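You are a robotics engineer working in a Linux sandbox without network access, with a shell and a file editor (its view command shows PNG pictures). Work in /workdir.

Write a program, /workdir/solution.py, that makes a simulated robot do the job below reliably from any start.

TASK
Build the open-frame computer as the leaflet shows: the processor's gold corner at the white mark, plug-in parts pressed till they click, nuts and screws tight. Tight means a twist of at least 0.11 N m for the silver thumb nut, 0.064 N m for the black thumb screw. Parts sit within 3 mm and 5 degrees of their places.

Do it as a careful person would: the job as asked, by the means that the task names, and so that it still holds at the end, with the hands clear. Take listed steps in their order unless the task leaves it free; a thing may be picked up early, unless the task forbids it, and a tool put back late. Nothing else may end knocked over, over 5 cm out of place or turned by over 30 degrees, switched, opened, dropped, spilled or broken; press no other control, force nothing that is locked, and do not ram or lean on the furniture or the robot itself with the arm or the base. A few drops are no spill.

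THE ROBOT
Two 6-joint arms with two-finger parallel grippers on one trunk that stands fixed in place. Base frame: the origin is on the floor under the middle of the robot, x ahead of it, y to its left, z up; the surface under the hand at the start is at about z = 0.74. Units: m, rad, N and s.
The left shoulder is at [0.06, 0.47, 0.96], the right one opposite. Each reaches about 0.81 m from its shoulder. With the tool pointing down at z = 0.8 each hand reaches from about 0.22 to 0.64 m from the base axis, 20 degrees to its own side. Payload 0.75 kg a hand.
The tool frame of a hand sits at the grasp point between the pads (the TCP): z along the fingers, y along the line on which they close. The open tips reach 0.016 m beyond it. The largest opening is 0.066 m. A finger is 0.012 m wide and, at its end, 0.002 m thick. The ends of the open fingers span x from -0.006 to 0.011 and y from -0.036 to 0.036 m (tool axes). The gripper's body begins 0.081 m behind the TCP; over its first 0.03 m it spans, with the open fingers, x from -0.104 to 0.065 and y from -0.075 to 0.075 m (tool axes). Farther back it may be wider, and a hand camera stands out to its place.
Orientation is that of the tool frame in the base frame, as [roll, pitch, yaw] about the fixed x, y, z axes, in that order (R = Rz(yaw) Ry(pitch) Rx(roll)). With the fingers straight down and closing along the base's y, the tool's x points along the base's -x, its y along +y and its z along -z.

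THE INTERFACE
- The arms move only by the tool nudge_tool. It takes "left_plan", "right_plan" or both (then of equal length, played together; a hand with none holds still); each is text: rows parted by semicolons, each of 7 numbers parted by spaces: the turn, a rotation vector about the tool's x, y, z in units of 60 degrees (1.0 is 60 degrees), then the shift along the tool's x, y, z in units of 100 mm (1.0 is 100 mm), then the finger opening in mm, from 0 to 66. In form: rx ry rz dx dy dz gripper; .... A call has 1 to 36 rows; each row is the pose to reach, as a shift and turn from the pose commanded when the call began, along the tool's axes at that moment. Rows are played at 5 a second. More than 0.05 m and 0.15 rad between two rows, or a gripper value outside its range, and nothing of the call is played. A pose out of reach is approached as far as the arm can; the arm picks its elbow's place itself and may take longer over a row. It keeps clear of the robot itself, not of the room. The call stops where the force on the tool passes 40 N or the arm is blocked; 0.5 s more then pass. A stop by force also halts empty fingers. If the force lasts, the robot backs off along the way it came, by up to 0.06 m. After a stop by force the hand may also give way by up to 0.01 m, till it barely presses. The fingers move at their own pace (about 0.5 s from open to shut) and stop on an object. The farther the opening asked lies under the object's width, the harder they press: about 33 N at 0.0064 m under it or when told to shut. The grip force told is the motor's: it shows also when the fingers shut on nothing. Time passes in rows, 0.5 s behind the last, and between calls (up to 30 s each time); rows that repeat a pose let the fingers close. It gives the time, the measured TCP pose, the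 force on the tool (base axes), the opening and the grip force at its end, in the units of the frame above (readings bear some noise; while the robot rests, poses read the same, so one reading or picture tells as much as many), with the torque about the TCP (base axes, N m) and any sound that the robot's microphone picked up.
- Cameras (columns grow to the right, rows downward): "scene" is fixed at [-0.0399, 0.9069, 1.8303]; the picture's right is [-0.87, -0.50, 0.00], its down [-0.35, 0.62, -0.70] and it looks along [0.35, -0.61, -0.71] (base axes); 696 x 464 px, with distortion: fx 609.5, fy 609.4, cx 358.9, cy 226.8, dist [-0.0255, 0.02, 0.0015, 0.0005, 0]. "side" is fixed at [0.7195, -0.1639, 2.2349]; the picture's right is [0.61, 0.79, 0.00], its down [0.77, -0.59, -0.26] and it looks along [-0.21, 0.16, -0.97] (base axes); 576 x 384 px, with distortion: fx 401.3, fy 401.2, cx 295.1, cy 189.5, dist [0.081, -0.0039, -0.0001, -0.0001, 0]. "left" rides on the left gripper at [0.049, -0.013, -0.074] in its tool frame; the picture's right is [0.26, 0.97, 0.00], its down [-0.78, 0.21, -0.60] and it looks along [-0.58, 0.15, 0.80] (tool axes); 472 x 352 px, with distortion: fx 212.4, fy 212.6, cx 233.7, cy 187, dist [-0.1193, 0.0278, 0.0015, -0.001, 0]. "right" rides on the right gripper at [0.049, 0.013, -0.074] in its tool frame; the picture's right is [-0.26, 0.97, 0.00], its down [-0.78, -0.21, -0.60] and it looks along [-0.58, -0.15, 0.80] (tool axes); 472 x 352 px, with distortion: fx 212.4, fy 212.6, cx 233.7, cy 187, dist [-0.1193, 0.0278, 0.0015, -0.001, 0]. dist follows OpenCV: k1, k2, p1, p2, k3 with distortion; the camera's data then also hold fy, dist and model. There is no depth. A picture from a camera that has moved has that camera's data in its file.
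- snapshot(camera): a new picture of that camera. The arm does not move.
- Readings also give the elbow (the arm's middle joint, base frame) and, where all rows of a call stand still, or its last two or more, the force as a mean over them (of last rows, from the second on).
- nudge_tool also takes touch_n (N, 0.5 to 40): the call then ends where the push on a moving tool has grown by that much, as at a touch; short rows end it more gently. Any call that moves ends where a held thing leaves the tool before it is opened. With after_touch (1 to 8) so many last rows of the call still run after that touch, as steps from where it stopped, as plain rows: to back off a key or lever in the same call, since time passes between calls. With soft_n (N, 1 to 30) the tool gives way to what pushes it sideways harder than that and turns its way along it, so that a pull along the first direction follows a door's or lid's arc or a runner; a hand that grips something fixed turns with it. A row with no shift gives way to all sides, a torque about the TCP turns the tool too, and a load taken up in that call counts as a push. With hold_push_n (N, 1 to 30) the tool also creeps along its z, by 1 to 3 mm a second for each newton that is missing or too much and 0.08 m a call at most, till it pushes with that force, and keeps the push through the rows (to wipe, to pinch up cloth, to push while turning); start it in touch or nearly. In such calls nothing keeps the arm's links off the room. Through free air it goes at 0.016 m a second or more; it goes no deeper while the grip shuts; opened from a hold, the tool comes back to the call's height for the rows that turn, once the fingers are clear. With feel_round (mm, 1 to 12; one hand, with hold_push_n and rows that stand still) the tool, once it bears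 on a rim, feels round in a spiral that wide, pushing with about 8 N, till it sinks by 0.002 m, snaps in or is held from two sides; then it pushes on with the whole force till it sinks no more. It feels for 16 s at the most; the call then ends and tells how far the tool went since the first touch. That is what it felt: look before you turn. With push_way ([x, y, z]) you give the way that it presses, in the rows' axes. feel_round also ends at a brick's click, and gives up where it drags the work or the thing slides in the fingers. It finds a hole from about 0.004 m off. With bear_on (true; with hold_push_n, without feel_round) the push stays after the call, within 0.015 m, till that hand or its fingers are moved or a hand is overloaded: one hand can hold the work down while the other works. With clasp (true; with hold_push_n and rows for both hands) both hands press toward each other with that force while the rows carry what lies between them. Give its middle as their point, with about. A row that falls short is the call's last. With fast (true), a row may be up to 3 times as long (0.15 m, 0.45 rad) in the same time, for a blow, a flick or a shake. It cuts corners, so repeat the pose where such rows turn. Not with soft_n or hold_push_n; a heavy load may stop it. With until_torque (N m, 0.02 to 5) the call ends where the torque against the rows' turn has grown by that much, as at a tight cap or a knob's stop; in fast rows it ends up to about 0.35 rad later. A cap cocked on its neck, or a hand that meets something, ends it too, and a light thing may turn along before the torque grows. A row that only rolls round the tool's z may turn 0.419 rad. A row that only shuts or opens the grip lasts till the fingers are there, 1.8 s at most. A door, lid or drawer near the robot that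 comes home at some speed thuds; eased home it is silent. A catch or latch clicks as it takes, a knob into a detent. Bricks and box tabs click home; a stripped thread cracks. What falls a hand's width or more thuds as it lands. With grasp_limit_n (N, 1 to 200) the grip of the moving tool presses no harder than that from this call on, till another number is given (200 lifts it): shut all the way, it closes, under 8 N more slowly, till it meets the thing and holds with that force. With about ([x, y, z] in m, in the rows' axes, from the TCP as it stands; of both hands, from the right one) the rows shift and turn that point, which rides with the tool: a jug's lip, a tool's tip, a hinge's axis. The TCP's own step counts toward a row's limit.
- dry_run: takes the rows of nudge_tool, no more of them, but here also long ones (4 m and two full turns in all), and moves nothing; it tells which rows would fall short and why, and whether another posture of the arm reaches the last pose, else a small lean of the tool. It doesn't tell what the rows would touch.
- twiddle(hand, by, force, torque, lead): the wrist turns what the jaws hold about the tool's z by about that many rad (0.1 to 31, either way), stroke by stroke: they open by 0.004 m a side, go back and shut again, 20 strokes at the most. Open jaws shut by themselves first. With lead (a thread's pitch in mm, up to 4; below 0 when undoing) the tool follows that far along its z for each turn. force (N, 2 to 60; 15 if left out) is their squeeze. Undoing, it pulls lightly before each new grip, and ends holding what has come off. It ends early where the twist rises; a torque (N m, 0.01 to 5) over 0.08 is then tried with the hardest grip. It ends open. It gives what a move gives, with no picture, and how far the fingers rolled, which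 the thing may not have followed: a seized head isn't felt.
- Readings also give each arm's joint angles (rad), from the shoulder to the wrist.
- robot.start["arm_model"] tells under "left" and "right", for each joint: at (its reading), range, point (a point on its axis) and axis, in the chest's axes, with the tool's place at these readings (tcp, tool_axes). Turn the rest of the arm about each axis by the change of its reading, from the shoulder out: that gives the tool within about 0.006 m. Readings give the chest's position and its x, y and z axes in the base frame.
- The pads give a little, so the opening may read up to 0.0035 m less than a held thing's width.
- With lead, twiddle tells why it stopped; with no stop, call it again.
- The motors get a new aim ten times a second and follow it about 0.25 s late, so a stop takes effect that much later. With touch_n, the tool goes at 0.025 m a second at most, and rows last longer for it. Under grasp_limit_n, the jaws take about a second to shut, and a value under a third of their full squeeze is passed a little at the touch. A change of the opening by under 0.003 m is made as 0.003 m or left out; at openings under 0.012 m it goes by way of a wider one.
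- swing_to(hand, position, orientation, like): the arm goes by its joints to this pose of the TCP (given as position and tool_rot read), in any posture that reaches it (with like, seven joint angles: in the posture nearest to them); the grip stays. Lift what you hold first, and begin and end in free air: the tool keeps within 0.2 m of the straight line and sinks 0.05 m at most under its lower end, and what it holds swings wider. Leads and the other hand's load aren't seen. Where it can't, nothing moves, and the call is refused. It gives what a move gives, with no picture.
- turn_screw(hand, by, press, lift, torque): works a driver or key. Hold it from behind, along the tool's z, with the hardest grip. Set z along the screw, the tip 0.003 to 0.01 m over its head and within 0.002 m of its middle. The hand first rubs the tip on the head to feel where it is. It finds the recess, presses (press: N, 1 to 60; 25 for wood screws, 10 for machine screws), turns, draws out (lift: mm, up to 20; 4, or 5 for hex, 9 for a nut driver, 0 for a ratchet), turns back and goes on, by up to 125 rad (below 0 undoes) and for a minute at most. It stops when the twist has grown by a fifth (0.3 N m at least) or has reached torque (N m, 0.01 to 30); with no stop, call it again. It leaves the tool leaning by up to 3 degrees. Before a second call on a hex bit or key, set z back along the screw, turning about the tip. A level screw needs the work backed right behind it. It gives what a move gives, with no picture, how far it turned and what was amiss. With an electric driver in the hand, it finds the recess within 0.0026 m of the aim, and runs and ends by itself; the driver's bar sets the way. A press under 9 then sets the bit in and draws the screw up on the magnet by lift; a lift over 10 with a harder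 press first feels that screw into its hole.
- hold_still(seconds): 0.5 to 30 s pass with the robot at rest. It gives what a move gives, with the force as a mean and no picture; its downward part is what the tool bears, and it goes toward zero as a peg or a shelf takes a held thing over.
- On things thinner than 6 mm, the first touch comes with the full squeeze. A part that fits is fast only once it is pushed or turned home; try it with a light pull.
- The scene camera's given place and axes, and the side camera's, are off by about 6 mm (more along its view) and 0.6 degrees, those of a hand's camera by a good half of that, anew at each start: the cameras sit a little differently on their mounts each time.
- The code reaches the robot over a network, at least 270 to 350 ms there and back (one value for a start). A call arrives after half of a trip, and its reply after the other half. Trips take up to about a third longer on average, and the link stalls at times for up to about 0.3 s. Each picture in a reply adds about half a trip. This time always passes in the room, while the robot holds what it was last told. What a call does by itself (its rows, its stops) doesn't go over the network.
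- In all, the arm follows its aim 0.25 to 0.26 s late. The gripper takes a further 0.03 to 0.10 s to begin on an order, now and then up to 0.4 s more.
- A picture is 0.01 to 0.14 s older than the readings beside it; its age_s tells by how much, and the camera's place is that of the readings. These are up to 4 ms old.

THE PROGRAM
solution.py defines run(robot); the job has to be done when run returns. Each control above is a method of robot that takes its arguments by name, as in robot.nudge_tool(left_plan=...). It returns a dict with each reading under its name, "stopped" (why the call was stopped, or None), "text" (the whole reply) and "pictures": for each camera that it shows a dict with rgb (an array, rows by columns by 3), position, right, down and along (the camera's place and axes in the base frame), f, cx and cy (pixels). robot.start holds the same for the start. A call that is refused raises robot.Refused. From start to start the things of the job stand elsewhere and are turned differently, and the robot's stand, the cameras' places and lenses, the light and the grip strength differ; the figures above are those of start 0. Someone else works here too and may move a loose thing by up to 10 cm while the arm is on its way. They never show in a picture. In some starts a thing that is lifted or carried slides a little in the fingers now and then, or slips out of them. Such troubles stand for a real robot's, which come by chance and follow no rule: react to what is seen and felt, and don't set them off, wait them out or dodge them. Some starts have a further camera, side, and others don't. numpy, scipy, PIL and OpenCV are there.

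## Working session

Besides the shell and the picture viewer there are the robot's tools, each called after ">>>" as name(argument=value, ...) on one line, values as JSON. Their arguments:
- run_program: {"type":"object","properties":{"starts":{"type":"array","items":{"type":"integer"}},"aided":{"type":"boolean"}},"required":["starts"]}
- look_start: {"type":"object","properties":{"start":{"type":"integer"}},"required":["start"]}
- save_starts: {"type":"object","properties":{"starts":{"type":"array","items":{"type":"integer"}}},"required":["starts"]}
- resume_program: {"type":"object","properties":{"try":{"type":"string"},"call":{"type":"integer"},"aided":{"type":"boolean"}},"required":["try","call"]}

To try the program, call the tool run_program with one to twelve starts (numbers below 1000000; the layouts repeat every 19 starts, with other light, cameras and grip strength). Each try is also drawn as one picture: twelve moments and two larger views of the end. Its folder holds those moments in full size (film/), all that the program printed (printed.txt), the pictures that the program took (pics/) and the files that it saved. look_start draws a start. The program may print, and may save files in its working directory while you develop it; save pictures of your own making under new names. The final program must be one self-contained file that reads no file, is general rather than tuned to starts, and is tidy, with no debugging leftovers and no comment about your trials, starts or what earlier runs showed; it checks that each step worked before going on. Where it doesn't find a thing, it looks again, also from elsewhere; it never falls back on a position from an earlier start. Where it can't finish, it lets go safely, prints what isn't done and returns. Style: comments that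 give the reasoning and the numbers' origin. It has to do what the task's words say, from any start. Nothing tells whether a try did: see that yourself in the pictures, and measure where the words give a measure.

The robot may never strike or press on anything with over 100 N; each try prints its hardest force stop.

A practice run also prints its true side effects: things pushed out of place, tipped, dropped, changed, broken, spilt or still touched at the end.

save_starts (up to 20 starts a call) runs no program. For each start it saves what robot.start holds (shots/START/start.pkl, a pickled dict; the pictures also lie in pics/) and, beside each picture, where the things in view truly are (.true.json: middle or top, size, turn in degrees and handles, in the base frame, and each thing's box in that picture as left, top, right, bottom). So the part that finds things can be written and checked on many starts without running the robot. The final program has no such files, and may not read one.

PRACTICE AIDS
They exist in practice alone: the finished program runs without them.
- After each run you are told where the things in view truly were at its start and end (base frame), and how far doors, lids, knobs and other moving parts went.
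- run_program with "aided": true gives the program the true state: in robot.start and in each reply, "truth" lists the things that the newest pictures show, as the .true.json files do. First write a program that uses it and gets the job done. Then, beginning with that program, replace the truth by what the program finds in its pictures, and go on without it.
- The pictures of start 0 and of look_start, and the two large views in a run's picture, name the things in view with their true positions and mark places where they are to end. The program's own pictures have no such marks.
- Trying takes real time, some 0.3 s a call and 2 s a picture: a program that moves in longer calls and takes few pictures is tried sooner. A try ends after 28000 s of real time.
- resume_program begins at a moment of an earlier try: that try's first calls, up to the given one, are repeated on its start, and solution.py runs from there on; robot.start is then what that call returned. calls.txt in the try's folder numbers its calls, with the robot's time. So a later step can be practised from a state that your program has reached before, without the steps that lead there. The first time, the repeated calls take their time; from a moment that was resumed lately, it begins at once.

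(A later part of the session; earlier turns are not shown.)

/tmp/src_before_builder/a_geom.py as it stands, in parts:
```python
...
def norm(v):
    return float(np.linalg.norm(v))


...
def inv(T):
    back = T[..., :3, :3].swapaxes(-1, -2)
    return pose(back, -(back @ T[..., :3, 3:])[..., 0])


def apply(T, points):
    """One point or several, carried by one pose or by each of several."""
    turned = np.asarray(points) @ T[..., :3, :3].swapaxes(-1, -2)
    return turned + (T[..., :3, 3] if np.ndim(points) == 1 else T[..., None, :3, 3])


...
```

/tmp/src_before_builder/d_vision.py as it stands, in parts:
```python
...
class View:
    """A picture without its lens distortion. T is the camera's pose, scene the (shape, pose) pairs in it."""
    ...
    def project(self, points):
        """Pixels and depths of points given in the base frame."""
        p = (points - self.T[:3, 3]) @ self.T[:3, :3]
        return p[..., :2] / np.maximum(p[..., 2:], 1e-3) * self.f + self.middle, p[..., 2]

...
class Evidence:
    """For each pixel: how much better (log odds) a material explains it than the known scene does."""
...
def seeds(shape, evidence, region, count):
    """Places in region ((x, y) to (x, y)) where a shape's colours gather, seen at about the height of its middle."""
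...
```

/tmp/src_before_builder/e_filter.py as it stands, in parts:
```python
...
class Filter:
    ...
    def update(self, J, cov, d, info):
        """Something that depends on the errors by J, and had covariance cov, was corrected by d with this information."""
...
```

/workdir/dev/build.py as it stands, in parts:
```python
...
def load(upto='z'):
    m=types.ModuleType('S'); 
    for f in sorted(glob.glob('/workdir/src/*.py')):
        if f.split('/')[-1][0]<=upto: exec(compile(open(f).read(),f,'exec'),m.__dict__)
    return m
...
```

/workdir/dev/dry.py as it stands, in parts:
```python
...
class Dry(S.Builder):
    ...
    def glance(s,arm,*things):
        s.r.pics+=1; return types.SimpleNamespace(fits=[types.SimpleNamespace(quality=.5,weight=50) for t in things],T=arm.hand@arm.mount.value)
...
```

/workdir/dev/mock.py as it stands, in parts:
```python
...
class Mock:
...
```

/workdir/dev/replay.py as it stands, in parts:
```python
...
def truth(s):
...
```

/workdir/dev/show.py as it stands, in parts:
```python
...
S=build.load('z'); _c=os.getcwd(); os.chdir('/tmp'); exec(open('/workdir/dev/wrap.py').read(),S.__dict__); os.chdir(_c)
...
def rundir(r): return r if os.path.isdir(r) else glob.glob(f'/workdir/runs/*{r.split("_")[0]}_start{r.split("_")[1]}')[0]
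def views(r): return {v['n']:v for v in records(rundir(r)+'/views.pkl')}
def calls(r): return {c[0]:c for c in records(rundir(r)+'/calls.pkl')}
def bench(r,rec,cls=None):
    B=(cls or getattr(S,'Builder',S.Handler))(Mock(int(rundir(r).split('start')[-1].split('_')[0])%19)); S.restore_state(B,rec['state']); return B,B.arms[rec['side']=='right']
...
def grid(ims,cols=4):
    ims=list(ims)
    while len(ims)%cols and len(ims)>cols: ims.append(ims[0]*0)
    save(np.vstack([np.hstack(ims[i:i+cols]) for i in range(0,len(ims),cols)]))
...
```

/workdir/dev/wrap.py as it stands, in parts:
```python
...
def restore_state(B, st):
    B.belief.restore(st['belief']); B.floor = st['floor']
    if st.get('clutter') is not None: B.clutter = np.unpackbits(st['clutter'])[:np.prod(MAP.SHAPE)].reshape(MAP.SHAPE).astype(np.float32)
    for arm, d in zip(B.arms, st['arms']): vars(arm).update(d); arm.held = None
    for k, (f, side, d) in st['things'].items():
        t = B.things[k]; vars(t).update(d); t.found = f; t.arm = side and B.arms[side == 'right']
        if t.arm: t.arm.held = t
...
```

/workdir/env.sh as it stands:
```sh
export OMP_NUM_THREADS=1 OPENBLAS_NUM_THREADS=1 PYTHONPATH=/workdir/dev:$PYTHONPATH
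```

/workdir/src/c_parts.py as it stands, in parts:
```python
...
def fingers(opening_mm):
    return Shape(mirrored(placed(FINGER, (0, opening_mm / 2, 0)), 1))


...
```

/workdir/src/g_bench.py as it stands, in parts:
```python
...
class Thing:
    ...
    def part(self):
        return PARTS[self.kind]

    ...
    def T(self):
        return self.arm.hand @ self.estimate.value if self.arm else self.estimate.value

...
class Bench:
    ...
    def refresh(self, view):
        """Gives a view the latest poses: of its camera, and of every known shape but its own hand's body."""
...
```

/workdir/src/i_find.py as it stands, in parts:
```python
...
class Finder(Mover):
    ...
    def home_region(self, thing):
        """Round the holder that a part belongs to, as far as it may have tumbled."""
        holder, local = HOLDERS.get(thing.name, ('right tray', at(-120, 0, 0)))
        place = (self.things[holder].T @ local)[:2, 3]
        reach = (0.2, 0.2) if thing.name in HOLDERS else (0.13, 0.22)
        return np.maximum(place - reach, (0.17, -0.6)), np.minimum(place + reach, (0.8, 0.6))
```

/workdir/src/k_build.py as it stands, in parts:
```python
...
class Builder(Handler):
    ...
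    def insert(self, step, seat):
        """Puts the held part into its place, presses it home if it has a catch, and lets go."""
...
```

>>> run_program(starts=[57,61,62,63,64,65,66,67,72,73,74,75], aided=true)

```text
start 57: the program ran to its end; ended at 166 s after 60 calls; force stops 0; side effects: none; picture: runs/020_start57/film.png
truly, at the start (base frame, m): processor middle [0.284, 0.387, 0.756], turned -90.0 degrees; red socket frame middle [0.362, -0.255, 0.757], turned -90.0 degrees; cooler fan middle [0.409, 0.383, 0.792], turned -90.0 degrees; silver thumb nut middle [0.289, -0.178, 0.749], turned -22.0 degrees; silver thumb nut middle [0.303, -0.228, 0.753], turned 112.0 degrees; gold heat shield middle [0.344, 0.387, 0.752], turned -90.0 degrees; memory module middle [0.349, 0.292, 0.765], turned -90.0 degrees; memory module middle [0.35, 0.244, 0.765], turned -90.0 degrees; tower cooler middle [0.71, 0.345, 0.776], turned 101.0 degrees; sound card middle [0.439, -0.328, 0.8], turned -90.0 degrees; graphics card middle [0.606, -0.264, 0.762], turned -96.0 degrees; black thumb screw middle [0.263, -0.358, 0.753], turned 54.0 degrees; black thumb screw middle [0.312, -0.406, 0.753], turned 115.0 degrees; purple system disk middle [0.499, 0.258, 0.796], turned -90.0 degrees; open computer frame middle [0.407, 0.01, 0.801], turned -90.0 degrees; memory holder middle [0.399, 0.332, 0.754], turned -90.0 degrees
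truly, at the end (base frame, m): processor middle [0.284, 0.387, 0.756], turned -90.0 degrees; red socket frame middle [0.362, -0.255, 0.757], turned -90.0 degrees; cooler fan middle [0.409, 0.383, 0.792], turned -90.0 degrees; silver thumb nut middle [0.289, -0.178, 0.749], turned -22.0 degrees; silver thumb nut middle [0.303, -0.228, 0.753], turned 112.0 degrees; gold heat shield middle [0.344, 0.387, 0.752], turned -90.0 degrees; memory module middle [0.349, 0.292, 0.765], turned -90.0 degrees; memory module middle [0.35, 0.244, 0.765], turned -90.0 degrees; tower cooler middle [0.71, 0.345, 0.776], turned 101.0 degrees; sound card middle [0.439, -0.328, 0.8], turned -90.0 degrees; graphics card middle [0.606, -0.264, 0.762], turned -96.0 degrees; black thumb screw middle [0.263, -0.358, 0.753], turned 54.0 degrees; black thumb screw middle [0.312, -0.406, 0.753], turned 115.0 degrees; purple system disk middle [0.499, 0.258, 0.796], turned -90.0 degrees; card holder middle [0.412, -0.3, 0.761], turned -90.0 degrees; green lead middle [0.644, 0.52, 0.743]

start 61: the program ran to its end; ended at 188 s after 61 calls; force stops 0; side effects: none; picture: runs/020_start61/film.png
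truly, at the start (base frame, m): processor middle [0.297, 0.375, 0.756], turned -90.0 degrees; red socket frame middle [0.362, -0.255, 0.757], turned -90.0 degrees; cooler fan middle [0.422, 0.37, 0.792], turned -90.0 degrees; silver thumb nut middle [0.267, -0.209, 0.753], turned -107.0 degrees; silver thumb nut middle [0.253, -0.286, 0.748], turned -5.0 degrees; gold heat shield middle [0.357, 0.375, 0.752], turned -90.0 degrees; memory module middle [0.362, 0.28, 0.765], turned -90.0 degrees; memory module middle [0.362, 0.232, 0.765], turned -90.0 degrees; tower cooler middle [0.554, 0.398, 0.781], turned -105.0 degrees; sound card middle [0.439, -0.328, 0.8], turned -90.0 degrees; graphics card middle [0.594, -0.293, 0.763], turned -134.0 degrees; black thumb screw middle [0.222, -0.322, 0.747], turned 136.0 degrees; black thumb screw middle [0.248, -0.4, 0.747], turned 149.0 degrees; purple system disk middle [0.512, 0.245, 0.796], turned -90.0 degrees; card holder middle [0.412, -0.3, 0.761], turned -90.0 degrees; open computer frame middle [0.407, 0.01, 0.801], turned -90.0 degrees
truly, at the end (base frame, m): processor middle [0.297, 0.375, 0.756], turned -90.0 degrees; red socket frame middle [0.362, -0.255, 0.757], turned -90.0 degrees; cooler fan middle [0.422, 0.37, 0.792], turned -90.0 degrees; silver thumb nut middle [0.267, -0.209, 0.753], turned -107.0 degrees; silver thumb nut middle [0.253, -0.286, 0.748], turned -5.0 degrees; gold heat shield middle [0.357, 0.375, 0.752], turned -90.0 degrees; memory module middle [0.362, 0.28, 0.765], turned -90.0 degrees; memory module middle [0.362, 0.232, 0.765], turned -90.0 degrees; tower cooler middle [0.554, 0.398, 0.781], turned -105.0 degrees; sound card middle [0.439, -0.328, 0.8], turned -90.0 degrees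; graphics card middle [0.594, -0.293, 0.763], turned -134.0 degrees; black thumb screw middle [0.222, -0.322, 0.747], turned 136.0 degrees; black thumb screw middle [0.248, -0.4, 0.747], turned 149.0 degrees; purple system disk middle [0.512, 0.245, 0.796], turned -90.0 degrees; card holder middle [0.412, -0.3, 0.761], turned -90.0 degrees; memory holder middle [0.412, 0.32, 0.754], turned -90.0 degrees

start 62: the program ran to its end; ended at 184 s after 64 calls; force stops 0; side effects: none; picture: runs/020_start62/film.png
truly, at the start (base frame, m): processor middle [0.275, 0.284, 0.756], turned -93.0 degrees; red socket frame middle [0.376, -0.359, 0.757], turned -87.0 degrees; cooler fan middle [0.4, 0.273, 0.792], turned -93.0 degrees; silver thumb nut middle [0.281, -0.28, 0.749], turned 4.0 degrees; silver thumb nut middle [0.307, -0.372, 0.753], turned -87.0 degrees; gold heat shield middle [0.335, 0.281, 0.752], turned -93.0 degrees; memory module middle [0.336, 0.186, 0.765], turned -93.0 degrees; memory module middle [0.334, 0.138, 0.765], turned -93.0 degrees; tower cooler middle [0.539, 0.321, 0.781], turned 146.0 degrees; sound card middle [0.457, -0.428, 0.8], turned -87.0 degrees; graphics card middle [0.657, -0.459, 0.758], turned -74.0 degrees; black thumb screw middle [0.253, -0.434, 0.747], turned -90.0 degrees; black thumb screw middle [0.285, -0.479, 0.753], turned -13.0 degrees; purple system disk middle [0.484, 0.144, 0.796], turned -93.0 degrees; open computer frame middle [0.407, -0.09, 0.801], turned -90.0 degrees; memory holder middle [0.388, 0.223, 0.754], turned -93.0 degrees
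truly, at the end (base frame, m): processor middle [0.275, 0.284, 0.756], turned -93.0 degrees; red socket frame middle [0.376, -0.359, 0.757], turned -87.0 degrees; cooler fan middle [0.4, 0.273, 0.792], turned -93.0 degrees; silver thumb nut middle [0.281, -0.28, 0.749], turned 4.0 degrees; silver thumb nut middle [0.307, -0.372, 0.753], turned -87.0 degrees; gold heat shield middle [0.335, 0.281, 0.752], turned -93.0 degrees; memory module middle [0.336, 0.186, 0.765], turned -93.0 degrees; memory module middle [0.334, 0.138, 0.765], turned -93.0 degrees; tower cooler middle [0.539, 0.321, 0.781], turned 146.0 degrees; sound card middle [0.457, -0.428, 0.8], turned -87.0 degrees; graphics card middle [0.657, -0.459, 0.758], turned -74.0 degrees; black thumb screw middle [0.253, -0.434, 0.747], turned -90.0 degrees; black thumb screw middle [0.285, -0.479, 0.753], turned -13.0 degrees; purple system disk middle [0.484, 0.144, 0.796], turned -93.0 degrees; card holder middle [0.428, -0.402, 0.761], turned -87.0 degrees; green jack plug middle [0.517, 0.398, 0.747], turned -101.0 degrees

start 63: the program ran to its end; ended at 188 s after 66 calls; force stops 0; side effects: none; picture: runs/020_start63/film.png
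truly, at the start (base frame, m): processor middle [0.297, 0.375, 0.756], turned -90.0 degrees; red socket frame middle [0.362, -0.255, 0.757], turned -90.0 degrees; cooler fan middle [0.602, 0.378, 0.786], turned -129.0 degrees; silver thumb nut middle [0.27, -0.186, 0.753], turned 32.0 degrees; silver thumb nut middle [0.311, -0.266, 0.753], turned -96.0 degrees; gold heat shield middle [0.357, 0.375, 0.752], turned -90.0 degrees; memory module middle [0.362, 0.28, 0.765], turned -90.0 degrees; memory module middle [0.362, 0.232, 0.765], turned -90.0 degrees; tower cooler middle [0.512, 0.37, 0.807], turned -90.0 degrees; sound card middle [0.439, -0.328, 0.8], turned -90.0 degrees; graphics card middle [0.558, -0.295, 0.765], turned 168.0 degrees; black thumb screw middle [0.305, -0.298, 0.753], turned 13.0 degrees; black thumb screw middle [0.273, -0.342, 0.753], turned 166.0 degrees; purple system disk middle [0.512, 0.245, 0.796], turned -90.0 degrees; open computer frame middle [0.407, 0.01, 0.801], turned -90.0 degrees; memory holder middle [0.412, 0.32, 0.754], turned -90.0 degrees
truly, at the end (base frame, m): processor middle [0.297, 0.375, 0.756], turned -90.0 degrees; red socket frame middle [0.362, -0.255, 0.757], turned -90.0 degrees; cooler fan middle [0.602, 0.378, 0.786], turned -129.0 degrees; silver thumb nut middle [0.27, -0.186, 0.753], turned 32.0 degrees; silver thumb nut middle [0.311, -0.266, 0.753], turned -96.0 degrees; gold heat shield middle [0.357, 0.375, 0.752], turned -90.0 degrees; memory module middle [0.362, 0.28, 0.765], turned -90.0 degrees; memory module middle [0.362, 0.232, 0.765], turned -90.0 degrees; tower cooler middle [0.512, 0.37, 0.807], turned -90.0 degrees; sound card middle [0.439, -0.328, 0.8], turned -90.0 degrees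; graphics card middle [0.558, -0.295, 0.765], turned 168.0 degrees; black thumb screw middle [0.305, -0.298, 0.753], turned 13.0 degrees; black thumb screw middle [0.273, -0.342, 0.753], turned 166.0 degrees; purple system disk middle [0.512, 0.245, 0.796], turned -90.0 degrees; card holder middle [0.412, -0.3, 0.761], turned -90.0 degrees; green jack plug middle [0.517, 0.498, 0.747], turned -101.0 degrees

start 64: the program ran to its end; ended at 191 s after 65 calls; force stops 0; side effects: none; picture: runs/020_start64/film.png
truly, at the start (base frame, m): processor middle [0.279, 0.37, 0.756], turned -86.0 degrees; red socket frame middle [0.362, -0.255, 0.757], turned -90.0 degrees; cooler fan middle [0.404, 0.373, 0.792], turned -86.0 degrees; silver thumb nut middle [0.292, -0.215, 0.753], turned -90.0 degrees; silver thumb nut middle [0.251, -0.272, 0.749], turned -92.0 degrees; gold heat shield middle [0.339, 0.374, 0.752], turned -86.0 degrees; memory module middle [0.35, 0.279, 0.765], turned -86.0 degrees; memory module middle [0.353, 0.231, 0.765], turned -86.0 degrees; tower cooler middle [0.58, 0.405, 0.78], turned -147.0 degrees; sound card middle [0.44, -0.328, 0.8], turned -90.0 degrees; graphics card middle [0.563, -0.226, 0.789], turned 43.0 degrees; black thumb screw middle [0.27, -0.312, 0.753], turned 58.0 degrees; black thumb screw middle [0.264, -0.398, 0.753], turned 3.0 degrees; purple system disk middle [0.502, 0.254, 0.796], turned -86.0 degrees; open computer frame middle [0.407, 0.01, 0.801], turned -90.0 degrees; card holder middle [0.412, -0.3, 0.761], turned -90.0 degrees
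truly, at the end (base frame, m): processor middle [0.279, 0.37, 0.756], turned -86.0 degrees; red socket frame middle [0.362, -0.255, 0.757], turned -90.0 degrees; cooler fan middle [0.404, 0.373, 0.792], turned -86.0 degrees; silver thumb nut middle [0.292, -0.215, 0.753], turned -90.0 degrees; silver thumb nut middle [0.251, -0.272, 0.749], turned -92.0 degrees; gold heat shield middle [0.339, 0.374, 0.752], turned -86.0 degrees; memory module middle [0.35, 0.279, 0.765], turned -86.0 degrees; memory module middle [0.353, 0.231, 0.765], turned -86.0 degrees; tower cooler middle [0.58, 0.405, 0.78], turned -147.0 degrees; sound card middle [0.44, -0.328, 0.8], turned -90.0 degrees; graphics card middle [0.563, -0.226, 0.789], turned 43.0 degrees; black thumb screw middle [0.27, -0.312, 0.753], turned 58.0 degrees; black thumb screw middle [0.264, -0.398, 0.753], turned 3.0 degrees; purple system disk middle [0.502, 0.254, 0.796], turned -86.0 degrees; card holder middle [0.412, -0.3, 0.761], turned -90.0 degrees; green jack plug middle [0.517, 0.498, 0.747], turned -101.0 degrees

start 65: the program ran to its end; ended at 196 s after 64 calls; force stops 0; side effects: none; picture: runs/020_start65/film.png
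truly, at the start (base frame, m): processor middle [0.297, 0.375, 0.756], turned -90.0 degrees; red socket frame middle [0.362, -0.255, 0.757], turned -90.0 degrees; cooler fan middle [0.597, 0.358, 0.786], turned 72.0 degrees; silver thumb nut middle [0.25, -0.241, 0.749], turned -92.0 degrees; silver thumb nut middle [0.278, -0.295, 0.753], turned -95.0 degrees; gold heat shield middle [0.357, 0.375, 0.752], turned -90.0 degrees; memory module middle [0.362, 0.28, 0.765], turned -90.0 degrees; memory module middle [0.362, 0.232, 0.765], turned -90.0 degrees; tower cooler middle [0.512, 0.37, 0.807], turned -90.0 degrees; sound card middle [0.439, -0.328, 0.8], turned -90.0 degrees; graphics card middle [0.594, -0.317, 0.762], turned -72.0 degrees; black thumb screw middle [0.26, -0.341, 0.753], turned 43.0 degrees; black thumb screw middle [0.262, -0.408, 0.753], turned -50.0 degrees; purple system disk middle [0.512, 0.245, 0.796], turned -90.0 degrees; open computer frame middle [0.407, 0.01, 0.801], turned -90.0 degrees; card holder middle [0.412, -0.3, 0.761], turned -90.0 degrees
truly, at the end (base frame, m): processor middle [0.297, 0.375, 0.756], turned -90.0 degrees; red socket frame middle [0.362, -0.255, 0.757], turned -90.0 degrees; cooler fan middle [0.597, 0.358, 0.786], turned 72.0 degrees; silver thumb nut middle [0.25, -0.241, 0.749], turned -92.0 degrees; silver thumb nut middle [0.278, -0.295, 0.753], turned -95.0 degrees; gold heat shield middle [0.357, 0.375, 0.752], turned -90.0 degrees; memory module middle [0.362, 0.28, 0.765], turned -90.0 degrees; memory module middle [0.362, 0.232, 0.765], turned -90.0 degrees; tower cooler middle [0.512, 0.37, 0.807], turned -90.0 degrees; sound card middle [0.439, -0.328, 0.8], turned -90.0 degrees;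 graphics card middle [0.594, -0.317, 0.762], turned -72.0 degrees; black thumb screw middle [0.26, -0.341, 0.753], turned 43.0 degrees; black thumb screw middle [0.262, -0.408, 0.753], turned -50.0 degrees; purple system disk middle [0.512, 0.245, 0.796], turned -90.0 degrees; card holder middle [0.412, -0.3, 0.761], turned -90.0 degrees; memory holder middle [0.412, 0.32, 0.754], turned -90.0 degrees

start 66: the program ran to its end; ended at 171 s after 60 calls; force stops 0; side effects: none; picture: runs/020_start66/film.png
truly, at the start (base frame, m): processor middle [0.295, 0.385, 0.756], turned -91.0 degrees; red socket frame middle [0.362, -0.255, 0.757], turned -90.0 degrees; cooler fan middle [0.42, 0.377, 0.792], turned -91.0 degrees; silver thumb nut middle [0.243, -0.197, 0.749], turned -87.0 degrees; silver thumb nut middle [0.294, -0.281, 0.753], turned 134.0 degrees; gold heat shield middle [0.355, 0.384, 0.752], turned -91.0 degrees; memory module middle [0.358, 0.289, 0.765], turned -91.0 degrees; memory module middle [0.357, 0.241, 0.765], turned -91.0 degrees; tower cooler middle [0.6, 0.349, 0.78], turned -24.0 degrees; sound card middle [0.439, -0.328, 0.8], turned -90.0 degrees; graphics card middle [0.572, -0.27, 0.764], turned 19.0 degrees; black thumb screw middle [0.269, -0.331, 0.753], turned 61.0 degrees; black thumb screw middle [0.328, -0.4, 0.753], turned 13.0 degrees; purple system disk middle [0.508, 0.251, 0.796], turned -91.0 degrees; open computer frame middle [0.407, 0.01, 0.801], turned -90.0 degrees; card holder middle [0.412, -0.3, 0.761], turned -90.0 degrees
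truly, at the end (base frame, m): processor middle [0.295, 0.385, 0.756], turned -91.0 degrees; red socket frame middle [0.362, -0.255, 0.757], turned -90.0 degrees; cooler fan middle [0.42, 0.377, 0.792], turned -91.0 degrees; silver thumb nut middle [0.243, -0.197, 0.749], turned -87.0 degrees; silver thumb nut middle [0.294, -0.281, 0.753], turned 134.0 degrees; gold heat shield middle [0.355, 0.384, 0.752], turned -91.0 degrees; memory module middle [0.358, 0.289, 0.765], turned -91.0 degrees; memory module middle [0.357, 0.241, 0.765], turned -91.0 degrees; tower cooler middle [0.6, 0.349, 0.78], turned -24.0 degrees; sound card middle [0.439, -0.328, 0.8], turned -90.0 degrees; graphics card middle [0.572, -0.27, 0.764], turned 19.0 degrees; black thumb screw middle [0.269, -0.331, 0.753], turned 61.0 degrees; purple system disk middle [0.508, 0.251, 0.796], turned -91.0 degrees; card holder middle [0.412, -0.3, 0.761], turned -90.0 degrees; green jack plug middle [0.517, 0.498, 0.747], turned -101.0 degrees; memory holder middle [0.409, 0.328, 0.754], turned -91.0 degrees

start 67: the program ran to its end; ended at 203 s after 69 calls; force stops 0; side effects: none; picture: runs/020_start67/film.png
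truly, at the start (base frame, m): processor middle [0.297, 0.375, 0.756], turned -90.0 degrees; red socket frame middle [0.362, -0.255, 0.757], turned -90.0 degrees; cooler fan middle [0.6, 0.421, 0.786], turned 121.0 degrees; silver thumb nut middle [0.309, -0.215, 0.753], turned -172.0 degrees; silver thumb nut middle [0.25, -0.281, 0.749], turned -86.0 degrees; gold heat shield middle [0.357, 0.375, 0.752], turned -90.0 degrees; memory module middle [0.362, 0.28, 0.765], turned -90.0 degrees; memory module middle [0.362, 0.232, 0.765], turned -90.0 degrees; tower cooler middle [0.512, 0.37, 0.807], turned -90.0 degrees; sound card middle [0.439, -0.328, 0.8], turned -90.0 degrees; graphics card middle [0.517, -0.299, 0.8], turned -90.0 degrees; black thumb screw middle [0.297, -0.33, 0.759], turned -90.0 degrees; black thumb screw middle [0.27, -0.363, 0.753], turned 65.0 degrees; purple system disk middle [0.512, 0.245, 0.796], turned -90.0 degrees; card holder middle [0.412, -0.3, 0.761], turned -90.0 degrees; open computer frame middle [0.407, 0.01, 0.801], turned -90.0 degrees
truly, at the end (base frame, m): processor middle [0.297, 0.375, 0.756], turned -90.0 degrees; red socket frame middle [0.362, -0.255, 0.757], turned -90.0 degrees; cooler fan middle [0.6, 0.421, 0.786], turned 121.0 degrees; silver thumb nut middle [0.309, -0.215, 0.753], turned -172.0 degrees; silver thumb nut middle [0.238, -0.347, 0.749], turned 85.0 degrees; gold heat shield middle [0.357, 0.375, 0.752], turned -90.0 degrees; memory module middle [0.362, 0.28, 0.765], turned -90.0 degrees; memory module middle [0.362, 0.232, 0.765], turned -90.0 degrees; tower cooler middle [0.512, 0.37, 0.807], turned -90.0 degrees; sound card middle [0.44, -0.328, 0.8], turned -90.0 degrees; graphics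 card middle [0.518, -0.299, 0.8], turned -90.0 degrees; black thumb screw middle [0.297, -0.33, 0.759], turned -90.0 degrees; black thumb screw middle [0.27, -0.363, 0.753], turned 73.0 degrees; purple system disk middle [0.512, 0.245, 0.796], turned -90.0 degrees; card holder middle [0.412, -0.3, 0.761], turned -90.0 degrees; green jack plug middle [0.517, 0.498, 0.747], turned -101.0 degrees

start 72: the program ran to its end; ended at 154 s after 60 calls; force stops 0; side effects: none; picture: runs/020_start72/film.png
truly, at the start (base frame, m): processor middle [0.347, 0.425, 0.756], turned -90.0 degrees; red socket frame middle [0.412, -0.205, 0.757], turned -90.0 degrees; cooler fan middle [0.472, 0.42, 0.792], turned -90.0 degrees; silver thumb nut middle [0.304, -0.13, 0.747], turned 55.0 degrees; silver thumb nut middle [0.342, -0.215, 0.753], turned -90.0 degrees; gold heat shield middle [0.407, 0.425, 0.752], turned -90.0 degrees; memory module middle [0.412, 0.33, 0.765], turned -90.0 degrees; memory module middle [0.412, 0.282, 0.765], turned -90.0 degrees; tower cooler middle [0.642, 0.466, 0.78], turned -142.0 degrees; sound card middle [0.489, -0.278, 0.8], turned -90.0 degrees; graphics card middle [0.599, -0.247, 0.765], turned 168.0 degrees; black thumb screw middle [0.304, -0.25, 0.747], turned -90.0 degrees; black thumb screw middle [0.368, -0.358, 0.753], turned 129.0 degrees; purple system disk middle [0.562, 0.295, 0.796], turned -90.0 degrees; card holder middle [0.462, -0.25, 0.761], turned -90.0 degrees; open computer frame middle [0.457, 0.06, 0.801], turned -90.0 degrees
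truly, at the end (base frame, m): processor middle [0.347, 0.425, 0.756], turned -90.0 degrees; red socket frame middle [0.412, -0.205, 0.757], turned -90.0 degrees; cooler fan middle [0.472, 0.42, 0.792], turned -90.0 degrees; silver thumb nut middle [0.304, -0.13, 0.747], turned 55.0 degrees; silver thumb nut middle [0.342, -0.215, 0.753], turned -90.0 degrees; gold heat shield middle [0.407, 0.425, 0.752], turned -90.0 degrees; memory module middle [0.412, 0.33, 0.765], turned -90.0 degrees; memory module middle [0.412, 0.282, 0.765], turned -90.0 degrees; tower cooler middle [0.642, 0.466, 0.78], turned -142.0 degrees; sound card middle [0.489, -0.278, 0.8], turned -90.0 degrees; graphics card middle [0.599, -0.247, 0.765], turned 168.0 degrees; black thumb screw middle [0.304, -0.25, 0.747], turned -90.0 degrees; black thumb screw middle [0.368, -0.358, 0.753], turned 129.0 degrees; purple system disk middle [0.562, 0.295, 0.796], turned -90.0 degrees; card holder middle [0.462, -0.25, 0.761], turned -90.0 degrees; green jack plug middle [0.567, 0.548, 0.747], turned -101.0 degrees

start 73: the program ran to its end; ended at 171 s after 62 calls; force stops 0; side effects: none; picture: runs/020_start73/film.png
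truly, at the start (base frame, m): processor middle [0.295, 0.362, 0.756], turned -84.0 degrees; red socket frame middle [0.362, -0.255, 0.757], turned -90.0 degrees; cooler fan middle [0.42, 0.37, 0.792], turned -84.0 degrees; silver thumb nut middle [0.276, -0.216, 0.753], turned -143.0 degrees; silver thumb nut middle [0.292, -0.265, 0.753], turned -90.0 degrees; gold heat shield middle [0.354, 0.368, 0.752], turned -84.0 degrees; memory module middle [0.369, 0.274, 0.765], turned -84.0 degrees; memory module middle [0.374, 0.227, 0.765], turned -84.0 degrees; tower cooler middle [0.6, 0.35, 0.778], turned -90.0 degrees; sound card middle [0.439, -0.328, 0.8], turned -90.0 degrees; graphics card middle [0.57, -0.302, 0.764], turned 134.0 degrees; black thumb screw middle [0.297, -0.3, 0.753], turned 50.0 degrees; black thumb screw middle [0.291, -0.406, 0.753], turned 79.0 degrees; purple system disk middle [0.522, 0.255, 0.796], turned -84.0 degrees; open computer frame middle [0.407, 0.01, 0.801], turned -90.0 degrees; card holder middle [0.412, -0.3, 0.761], turned -90.0 degrees
truly, at the end (base frame, m): processor middle [0.295, 0.362, 0.756], turned -84.0 degrees; red socket frame middle [0.362, -0.255, 0.757], turned -90.0 degrees; cooler fan middle [0.42, 0.37, 0.792], turned -84.0 degrees; silver thumb nut middle [0.276, -0.216, 0.753], turned -143.0 degrees; silver thumb nut middle [0.292, -0.265, 0.753], turned -90.0 degrees; gold heat shield middle [0.354, 0.368, 0.752], turned -84.0 degrees; memory module middle [0.369, 0.274, 0.765], turned -84.0 degrees; memory module middle [0.374, 0.227, 0.765], turned -84.0 degrees; tower cooler middle [0.6, 0.35, 0.778], turned -90.0 degrees; sound card middle [0.439, -0.328, 0.8], turned -90.0 degrees; graphics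 card middle [0.57, -0.302, 0.764], turned 134.0 degrees; black thumb screw middle [0.297, -0.3, 0.753], turned 50.0 degrees; black thumb screw middle [0.291, -0.406, 0.753], turned 79.0 degrees; purple system disk middle [0.522, 0.255, 0.796], turned -84.0 degrees; card holder middle [0.412, -0.3, 0.761], turned -90.0 degrees; green jack plug middle [0.517, 0.498, 0.747], turned -101.0 degrees

start 74: the program ran to its end; ended at 204 s after 68 calls; force stops 0; side effects: none; picture: runs/020_start74/film.png
truly, at the start (base frame, m): processor middle [0.248, 0.428, 0.756], turned -83.0 degrees; red socket frame middle [0.312, -0.205, 0.757], turned -90.0 degrees; cooler fan middle [0.373, 0.438, 0.792], turned -83.0 degrees; silver thumb nut middle [0.259, -0.199, 0.753], turned 156.0 degrees; silver thumb nut middle [0.204, -0.239, 0.748], turned 55.0 degrees; gold heat shield middle [0.308, 0.435, 0.752], turned -83.0 degrees; memory module middle [0.324, 0.341, 0.765], turned -83.0 degrees; memory module middle [0.33, 0.294, 0.765], turned -83.0 degrees; tower cooler middle [0.532, 0.429, 0.781], turned -111.0 degrees; sound card middle [0.389, -0.278, 0.8], turned -90.0 degrees; graphics card middle [0.468, -0.249, 0.8], turned -90.0 degrees; black thumb screw middle [0.227, -0.295, 0.753], turned 30.0 degrees; black thumb screw middle [0.232, -0.36, 0.753], turned -132.0 degrees; purple system disk middle [0.478, 0.325, 0.796], turned -83.0 degrees; open computer frame middle [0.357, 0.06, 0.801], turned -90.0 degrees; card holder middle [0.362, -0.25, 0.761], turned -90.0 degrees
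truly, at the end (base frame, m): processor middle [0.248, 0.428, 0.756], turned -83.0 degrees; red socket frame middle [0.312, -0.205, 0.757], turned -90.0 degrees; cooler fan middle [0.373, 0.438, 0.792], turned -83.0 degrees; silver thumb nut middle [0.259, -0.199, 0.753], turned 156.0 degrees; silver thumb nut middle [0.204, -0.239, 0.748], turned 55.0 degrees; gold heat shield middle [0.308, 0.435, 0.752], turned -83.0 degrees; memory module middle [0.324, 0.341, 0.765], turned -83.0 degrees; memory module middle [0.33, 0.294, 0.765], turned -83.0 degrees; tower cooler middle [0.532, 0.429, 0.781], turned -111.0 degrees; sound card middle [0.389, -0.278, 0.8], turned -90.0 degrees; graphics card middle [0.468, -0.249, 0.8], turned -90.0 degrees; black thumb screw middle [0.227, -0.295, 0.753], turned 30.0 degrees; black thumb screw middle [0.232, -0.36, 0.753], turned -132.0 degrees; purple system disk middle [0.478, 0.325, 0.796], turned -83.0 degrees; card holder middle [0.362, -0.25, 0.761], turned -90.0 degrees; green jack plug middle [0.467, 0.548, 0.747], turned -101.0 degrees

start 75: the program ran to its end; ended at 202 s after 66 calls; force stops 0; side effects: none; picture: runs/020_start75/film.png
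truly, at the start (base frame, m): processor middle [0.247, 0.425, 0.756], turned -90.0 degrees; red socket frame middle [0.317, -0.204, 0.757], turned -91.0 degrees; cooler fan middle [0.372, 0.42, 0.792], turned -90.0 degrees; silver thumb nut middle [0.236, -0.12, 0.749], turned 3.0 degrees; silver thumb nut middle [0.239, -0.177, 0.753], turned 43.0 degrees; gold heat shield middle [0.307, 0.425, 0.752], turned -90.0 degrees; memory module middle [0.312, 0.33, 0.765], turned -90.0 degrees; memory module middle [0.312, 0.282, 0.765], turned -90.0 degrees; tower cooler middle [0.537, 0.453, 0.781], turned 0.0 degrees; sound card middle [0.393, -0.279, 0.8], turned -91.0 degrees; graphics card middle [0.472, -0.252, 0.8], turned -91.0 degrees; black thumb screw middle [0.221, -0.256, 0.753], turned -168.0 degrees; black thumb screw middle [0.221, -0.301, 0.753], turned -167.0 degrees; purple system disk middle [0.462, 0.295, 0.796], turned -90.0 degrees; open computer frame middle [0.357, 0.06, 0.801], turned -90.0 degrees; card holder middle [0.366, -0.25, 0.761], turned -91.0 degrees
truly, at the end (base frame, m): processor middle [0.247, 0.425, 0.756], turned -90.0 degrees; red socket frame middle [0.317, -0.204, 0.757], turned -91.0 degrees; cooler fan middle [0.372, 0.42, 0.792], turned -90.0 degrees; silver thumb nut middle [0.236, -0.12, 0.749], turned 3.0 degrees; silver thumb nut middle [0.239, -0.177, 0.753], turned 43.0 degrees; gold heat shield middle [0.307, 0.425, 0.752], turned -90.0 degrees; memory module middle [0.312, 0.33, 0.765], turned -90.0 degrees; memory module middle [0.312, 0.282, 0.765], turned -90.0 degrees; tower cooler middle [0.537, 0.453, 0.781], turned 0.0 degrees; sound card middle [0.393, -0.279, 0.8], turned -91.0 degrees; graphics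 card middle [0.472, -0.252, 0.8], turned -91.0 degrees; black thumb screw middle [0.221, -0.256, 0.753], turned -168.0 degrees; black thumb screw middle [0.221, -0.301, 0.753], turned -167.0 degrees; purple system disk middle [0.462, 0.295, 0.796], turned -90.0 degrees; card holder middle [0.366, -0.25, 0.761], turned -91.0 degrees; green jack plug middle [0.467, 0.548, 0.747], turned -101.0 degrees
```

```bash
cd /workdir; . ./env.sh; grep -h "FAILED" runs/020_*/log.txt | cut -c1-110 | head; cat > dev/ds.py <<'E'
"""the data set of small parts: D[start] = dict(B, sweeps, close[k], truth[k])"""
from show import *
import re
def make_set(r):
    V=views(r); C=calls(r); L=[l.split() for l in open(rundir(r)+'/log.txt')]
    ns=sorted(V); B,_=bench(r,V[ns[-1]]); out=dict(sweep=[],close={},truth={},state=V[ns[-1]]['state'])
    def one(m):
        B2,a=bench(r,V[m]); B2.link.robot.snapshot=lambda camera:{'pictures':{camera:V[m]['pic']}}
        v=B2.glance(a); 
        # pose of the camera relative to the right tray
        rel=S.inv(B2.things['right tray'].T)@B2.refresh(v).T
        return dict(pic=V[m]['pic'],T=B.things['right tray'].T@rel,side=V[m]['side'],width=a.width,mount=a.mount.value,truth=[t for t in C[m][3].get('truth') or [] if 'thumb' in t['name']])
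    for w in L:
        if w[2]=='SWEEP': out['sweep'].append(one(int(w[0])))
        if w[2]=='CLOSE':
            v=one(int(w[0])); k=int(w[4]); out['close'].setdefault(k,[]).append(v)
            ts=[t for t in v['truth'] if w[3] in t['name']]
            if ts: out['truth'][k]=min(ts,key=lambda t:np.hypot(t['centre'][0]*1e3-float(w[6]),t['centre'][1]*1e3-float(w[7])))
    tray=[t for c in C.values() for t in c[3].get('truth') or [] if t['name']=='card holder'][-1]
    out['shift']=np.r_[B.things['right tray'].T[:2,3]-tray['centre'][:2],B.things['right tray'].T[2,3]-.74]
    return out
def get(st):
    d=pickle.load(open(f'/workdir/dev/ds/{st}.pkl','rb')); B=S.Builder(Mock(st%19)); S.restore_state(B,d['state'])
    def view(x):
        v=S.View(x['pic']); v.T=x['T']; v.scene={'table':(S.TABLE_TOP,np.eye(4)),'stand':(S.STAND,np.eye(4))}
        v.scene.update({n:(t.part.shape,t.T) for n,t in B.things.items() if t.found}); v.scene['f']=(S.fingers(round(x['width']*1e3)),v.T@S.inv(x['mount'])); v.truth=x['truth']; return v
    return B,d,view
STARTS=[57,61,62,63,64,65,66,67,72,73,74,75]
if __name__=='__main__':
    os.makedirs('/workdir/dev/ds',exist_ok=True)
    for st in STARTS: pickle.dump(make_set(f'20_{st}'),open(f'/workdir/dev/ds/{st}.pkl','wb'))
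E
time python3 dev/ds.py; cat > /tmp/e.py <<'E'
from ds import *
ims=[]
for st in (57,62,66,74):
    B,d,view=get(st); tray=B.things['right tray'].T
    g=np.stack(np.meshgrid(np.arange(-200,200,.9),np.arange(-215,-75,.9)),-1)[::-1,:,::-1]
    P=S.apply(tray,np.insert(g,2,11,axis=2).reshape(-1,3)/1000)
    for x in d['sweep'][:3]:
        v=view(x); px=v.project(P)[0].reshape(*g.shape).astype(np.float32)
        ims.append(np.ascontiguousarray(cv2.remap((255*(v.rgb/255.)**(1/1.4)).astype(np.uint8)*v.valid[...,None].astype(np.uint8),px,None,cv2.INTER_CUBIC)))
grid(ims,3)
E
python3 /tmp/e.py
```

```text
real	0m37.436s
user	0m37.310s
sys	0m1.088s
```

View /tmp/a.png

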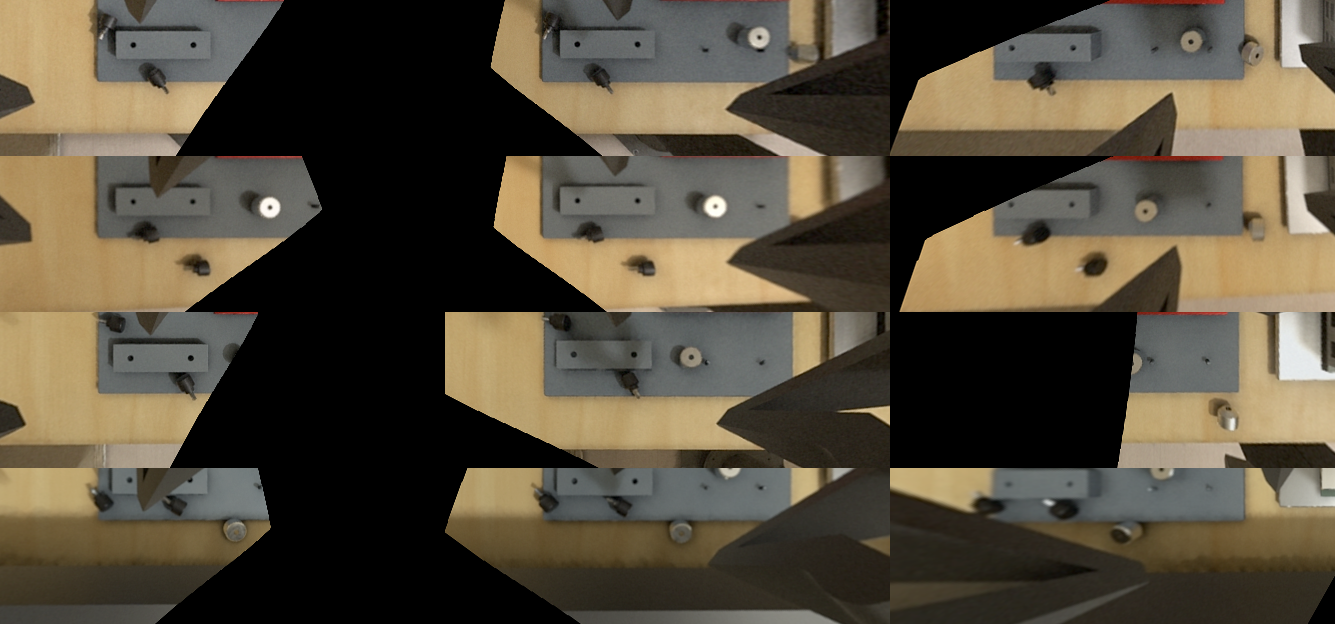

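```bash
cd /workdir; . ./env.sh; cat > dev/s2.py <<'E'
from ds import *
for st in STARTS:
    B,d,view=get(st); vs=[view(x) for x in d['sweep'][:3]]; ev=[S.Evidence(v) for v in vs]; out=[]
    for kind in('nut','screw'):
        th=B.things[kind+' 1']; sd=S.seeds(th.part.shape,ev,B.home_region(th),30)
        ts={tuple(t['centre']) for v in vs for t in v.truth if kind in t['name']}
        for t in ts:
            e=np.linalg.norm(sd-(np.array(t)+d['shift'])[:2],axis=1); out.append('%s %d(%.0f)'%(kind[0],e.argmin(),e.min()*1e3))
    print(st,np.round(d['shift']*1e3,1),out,[t['tilt'] for t in d['truth'].values()])
E
time python3 dev/s2.py
```

```text
57 [ 6.8  3.8 -0.5] ['n 0(2)', 'n 2(3)', 's 8(7)', 's 9(9)'] [0, 48, 90, 90]
61 [-1.7 -2.9 -0.1] ['n 6(2)', 'n 0(2)', 's 1(8)', 's 10(7)'] [14, 0, 90, 90]
62 [ 2.3 -1.7 -0.8] ['n 1(7)', 'n 23(3)', 's 0(4)', 's 20(6)'] [0, 90, 90, 90]
63 [ 5.9 -1.7 -0.6] ['n 0(1)', 'n 2(4)', 's 3(4)', 's 1(4)'] [0, 0, 90, 90]
64 [-2.2  1.4 -0.4] ['n 2(5)', 'n 0(5)', 's 5(2)', 's 1(4)'] [90, 0, 90, 90]
65 [-1.7  1.4 -0.4] ['n 22(10)', 'n 0(2)', 's 7(6)', 's 8(9)'] [0, 90, 90, 90]
66 [ 3.6  2.1 -0.5] ['n 7(5)', 'n 0(1)', 's 1(2)', 's 3(8)'] [0, 90, 90, 90]
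67 [-25.9   0.6  -0.4] ['n 23(14)', 'n 1(29)', 's 3(22)', 's 14(25)'] [90, 0, 91, 0]
72 [-1.4 -1.7 -0.7] ['n 1(1)', 'n 0(2)', 's 5(7)', 's 8(6)'] [0, 0, 90, 90]
73 [ 4.7  4.7 -0.3] ['n 0(8)', 'n 7(7)', 's 22(8)', 's 20(8)'] [0, 0, 90, 90]
74 [-22.7  -1.2  -0.8] ['n 0(25)', 'n 5(25)', 's 2(24)', 's 15(19)'] [18, 0, 90, 90]
75 [-54.2   0.9  -0.4] ['n 9(51)', 'n 7(41)', 's 0(65)', 's 3(65)'] [0, 90, 90, 90]
real	0m5.493s
user	0m5.324s
sys	0m0.404s
```

```bash
cd /workdir; . ./env.sh; cat > /tmp/e.py <<'E'
from show import *
for r in ('20_67','20_74','20_75'):
    V=views(r); print(r,[(n,np.round(bench(r,V[n])[0].things['right tray'].T[:2,3]*1e3).astype(int).tolist()) for n in sorted(V)[6:14]])
    print(open(rundir(r)+'/log.txt').read()[:600])
E
python3 /tmp/e.py | cut -c1-200; python3 dev/show.py 20_75:14,16,18 "right tray,graphics card,sound card,socket frame" 0
```

```text
20_67 [(12, [0, 0]), (14, [384, -300]), (16, [385, -301]), (18, [384, -301]), (20, [384, -301]), (22, [384, -301]), (24, [384, -301]), (26, [384, -301])]
12 29 seek graphics card 0 0.582 0.258 0 [0.515 -0.301 0.8] [-0 -0.012 1]
14 42 seek graphics card 1 0.569 0.222 1 [0.515 -0.301 0.801] [-0.003 -0.013 1]
14 42 seek sound card 0 0.706 0.369 0 [0.438 -0.328 0.802] [0.006 -0.02 1]
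16 51 seek sound card 1 0.707 0.448 1 [0.438 -0.329 0.802] [0.007 -0.025 1]
16 51 seek fan 0 0.222 0.205 0 [0.293 0.277 0.793] [-0.052 0.043 0.998]
18 63 seek fan 1 0.202 0.18 1 [0.28 0.273 0.788] [-0.091 0.041 0.995]
20 73 seek fan 2 0.693 0.143 0 [0.596 0.426 0.791] [-0.035 -0.078 0.996]
22 81 seek fan 3 0.817 0.806 1 [0.594 0.421 0.788] [-0.136 0.016 0.991]
24 90 se
20_74 [(13, [0, 0]), (15, [341, -250]), (17, [340, -250]), (19, [339, -250]), (21, [340, -249]), (24, [340, -249]), (26, [340, -249]), (28, [340, -250])]
13 37 seek graphics card 0 0.527 0.247 0 [0.472 -0.251 0.801] [-0.001 -0.009 1]
15 54 seek graphics card 1 0.568 0.251 1 [0.471 -0.251 0.802] [-0.003 -0.009 1]
15 54 seek sound card 0 0.642 0.441 0 [0.393 -0.279 0.802] [0.003 -0.024 1]
17 64 seek sound card 1 0.657 0.354 1 [0.394 -0.278 0.802] [0.012 -0.009 1]
17 64 seek cooler 0 0.378 0.223 0 [0.534 0.431 0.782] [0.957 -0.072 -0.28]
19 73 seek cooler 1 0.382 0.126 1 [0.535 0.433 0.781] [0.956 -0.076 -0.283]
19 73 seek socket frame 0 0.675 -0.14 0 [0.315 -0.205 0.76] [-0.042 0.052 0.998]
21 84 seek socket frame 1 0.689 -0.146 1 [0.318 -0.204 0
20_75 [(13, [0, 0]), (15, [312, -249]), (17, [312, -251]), (19, [312, -251]), (21, [311, -250]), (24, [312, -249]), (26, [312, -249]), (28, [312, -249])]
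13 34 seek graphics card 0 0.538 0.307 0 [0.476 -0.253 0.8] [-0.001 -0.009 1]
15 47 seek graphics card 1 0.536 0.246 1 [0.476 -0.254 0.801] [-0.001 -0.013 1]
15 47 seek sound card 0 0.654 0.425 0 [0.398 -0.28 0.801] [-0.003 0.003 1]
17 57 seek sound card 1 0.696 0.362 1 [0.398 -0.28 0.801] [-0.008 -0.005 1]
17 57 seek cooler 0 0.392 0.141 0 [0.54 0.456 0.78] [0.915 0.056 -0.4]
19 66 seek cooler 1 0.422 0.197 1 [0.54 0.454 0.782] [0.93 0.068 -0.362]
19 66 seek socket frame 0 0.675 -0.00422 0 [0.321 -0.206 0.758] [-0.028 -0.022 0.999]
21 75 seek socket frame 1 0.688 0.466 1 [0.323 -0.204 0.758] 
```

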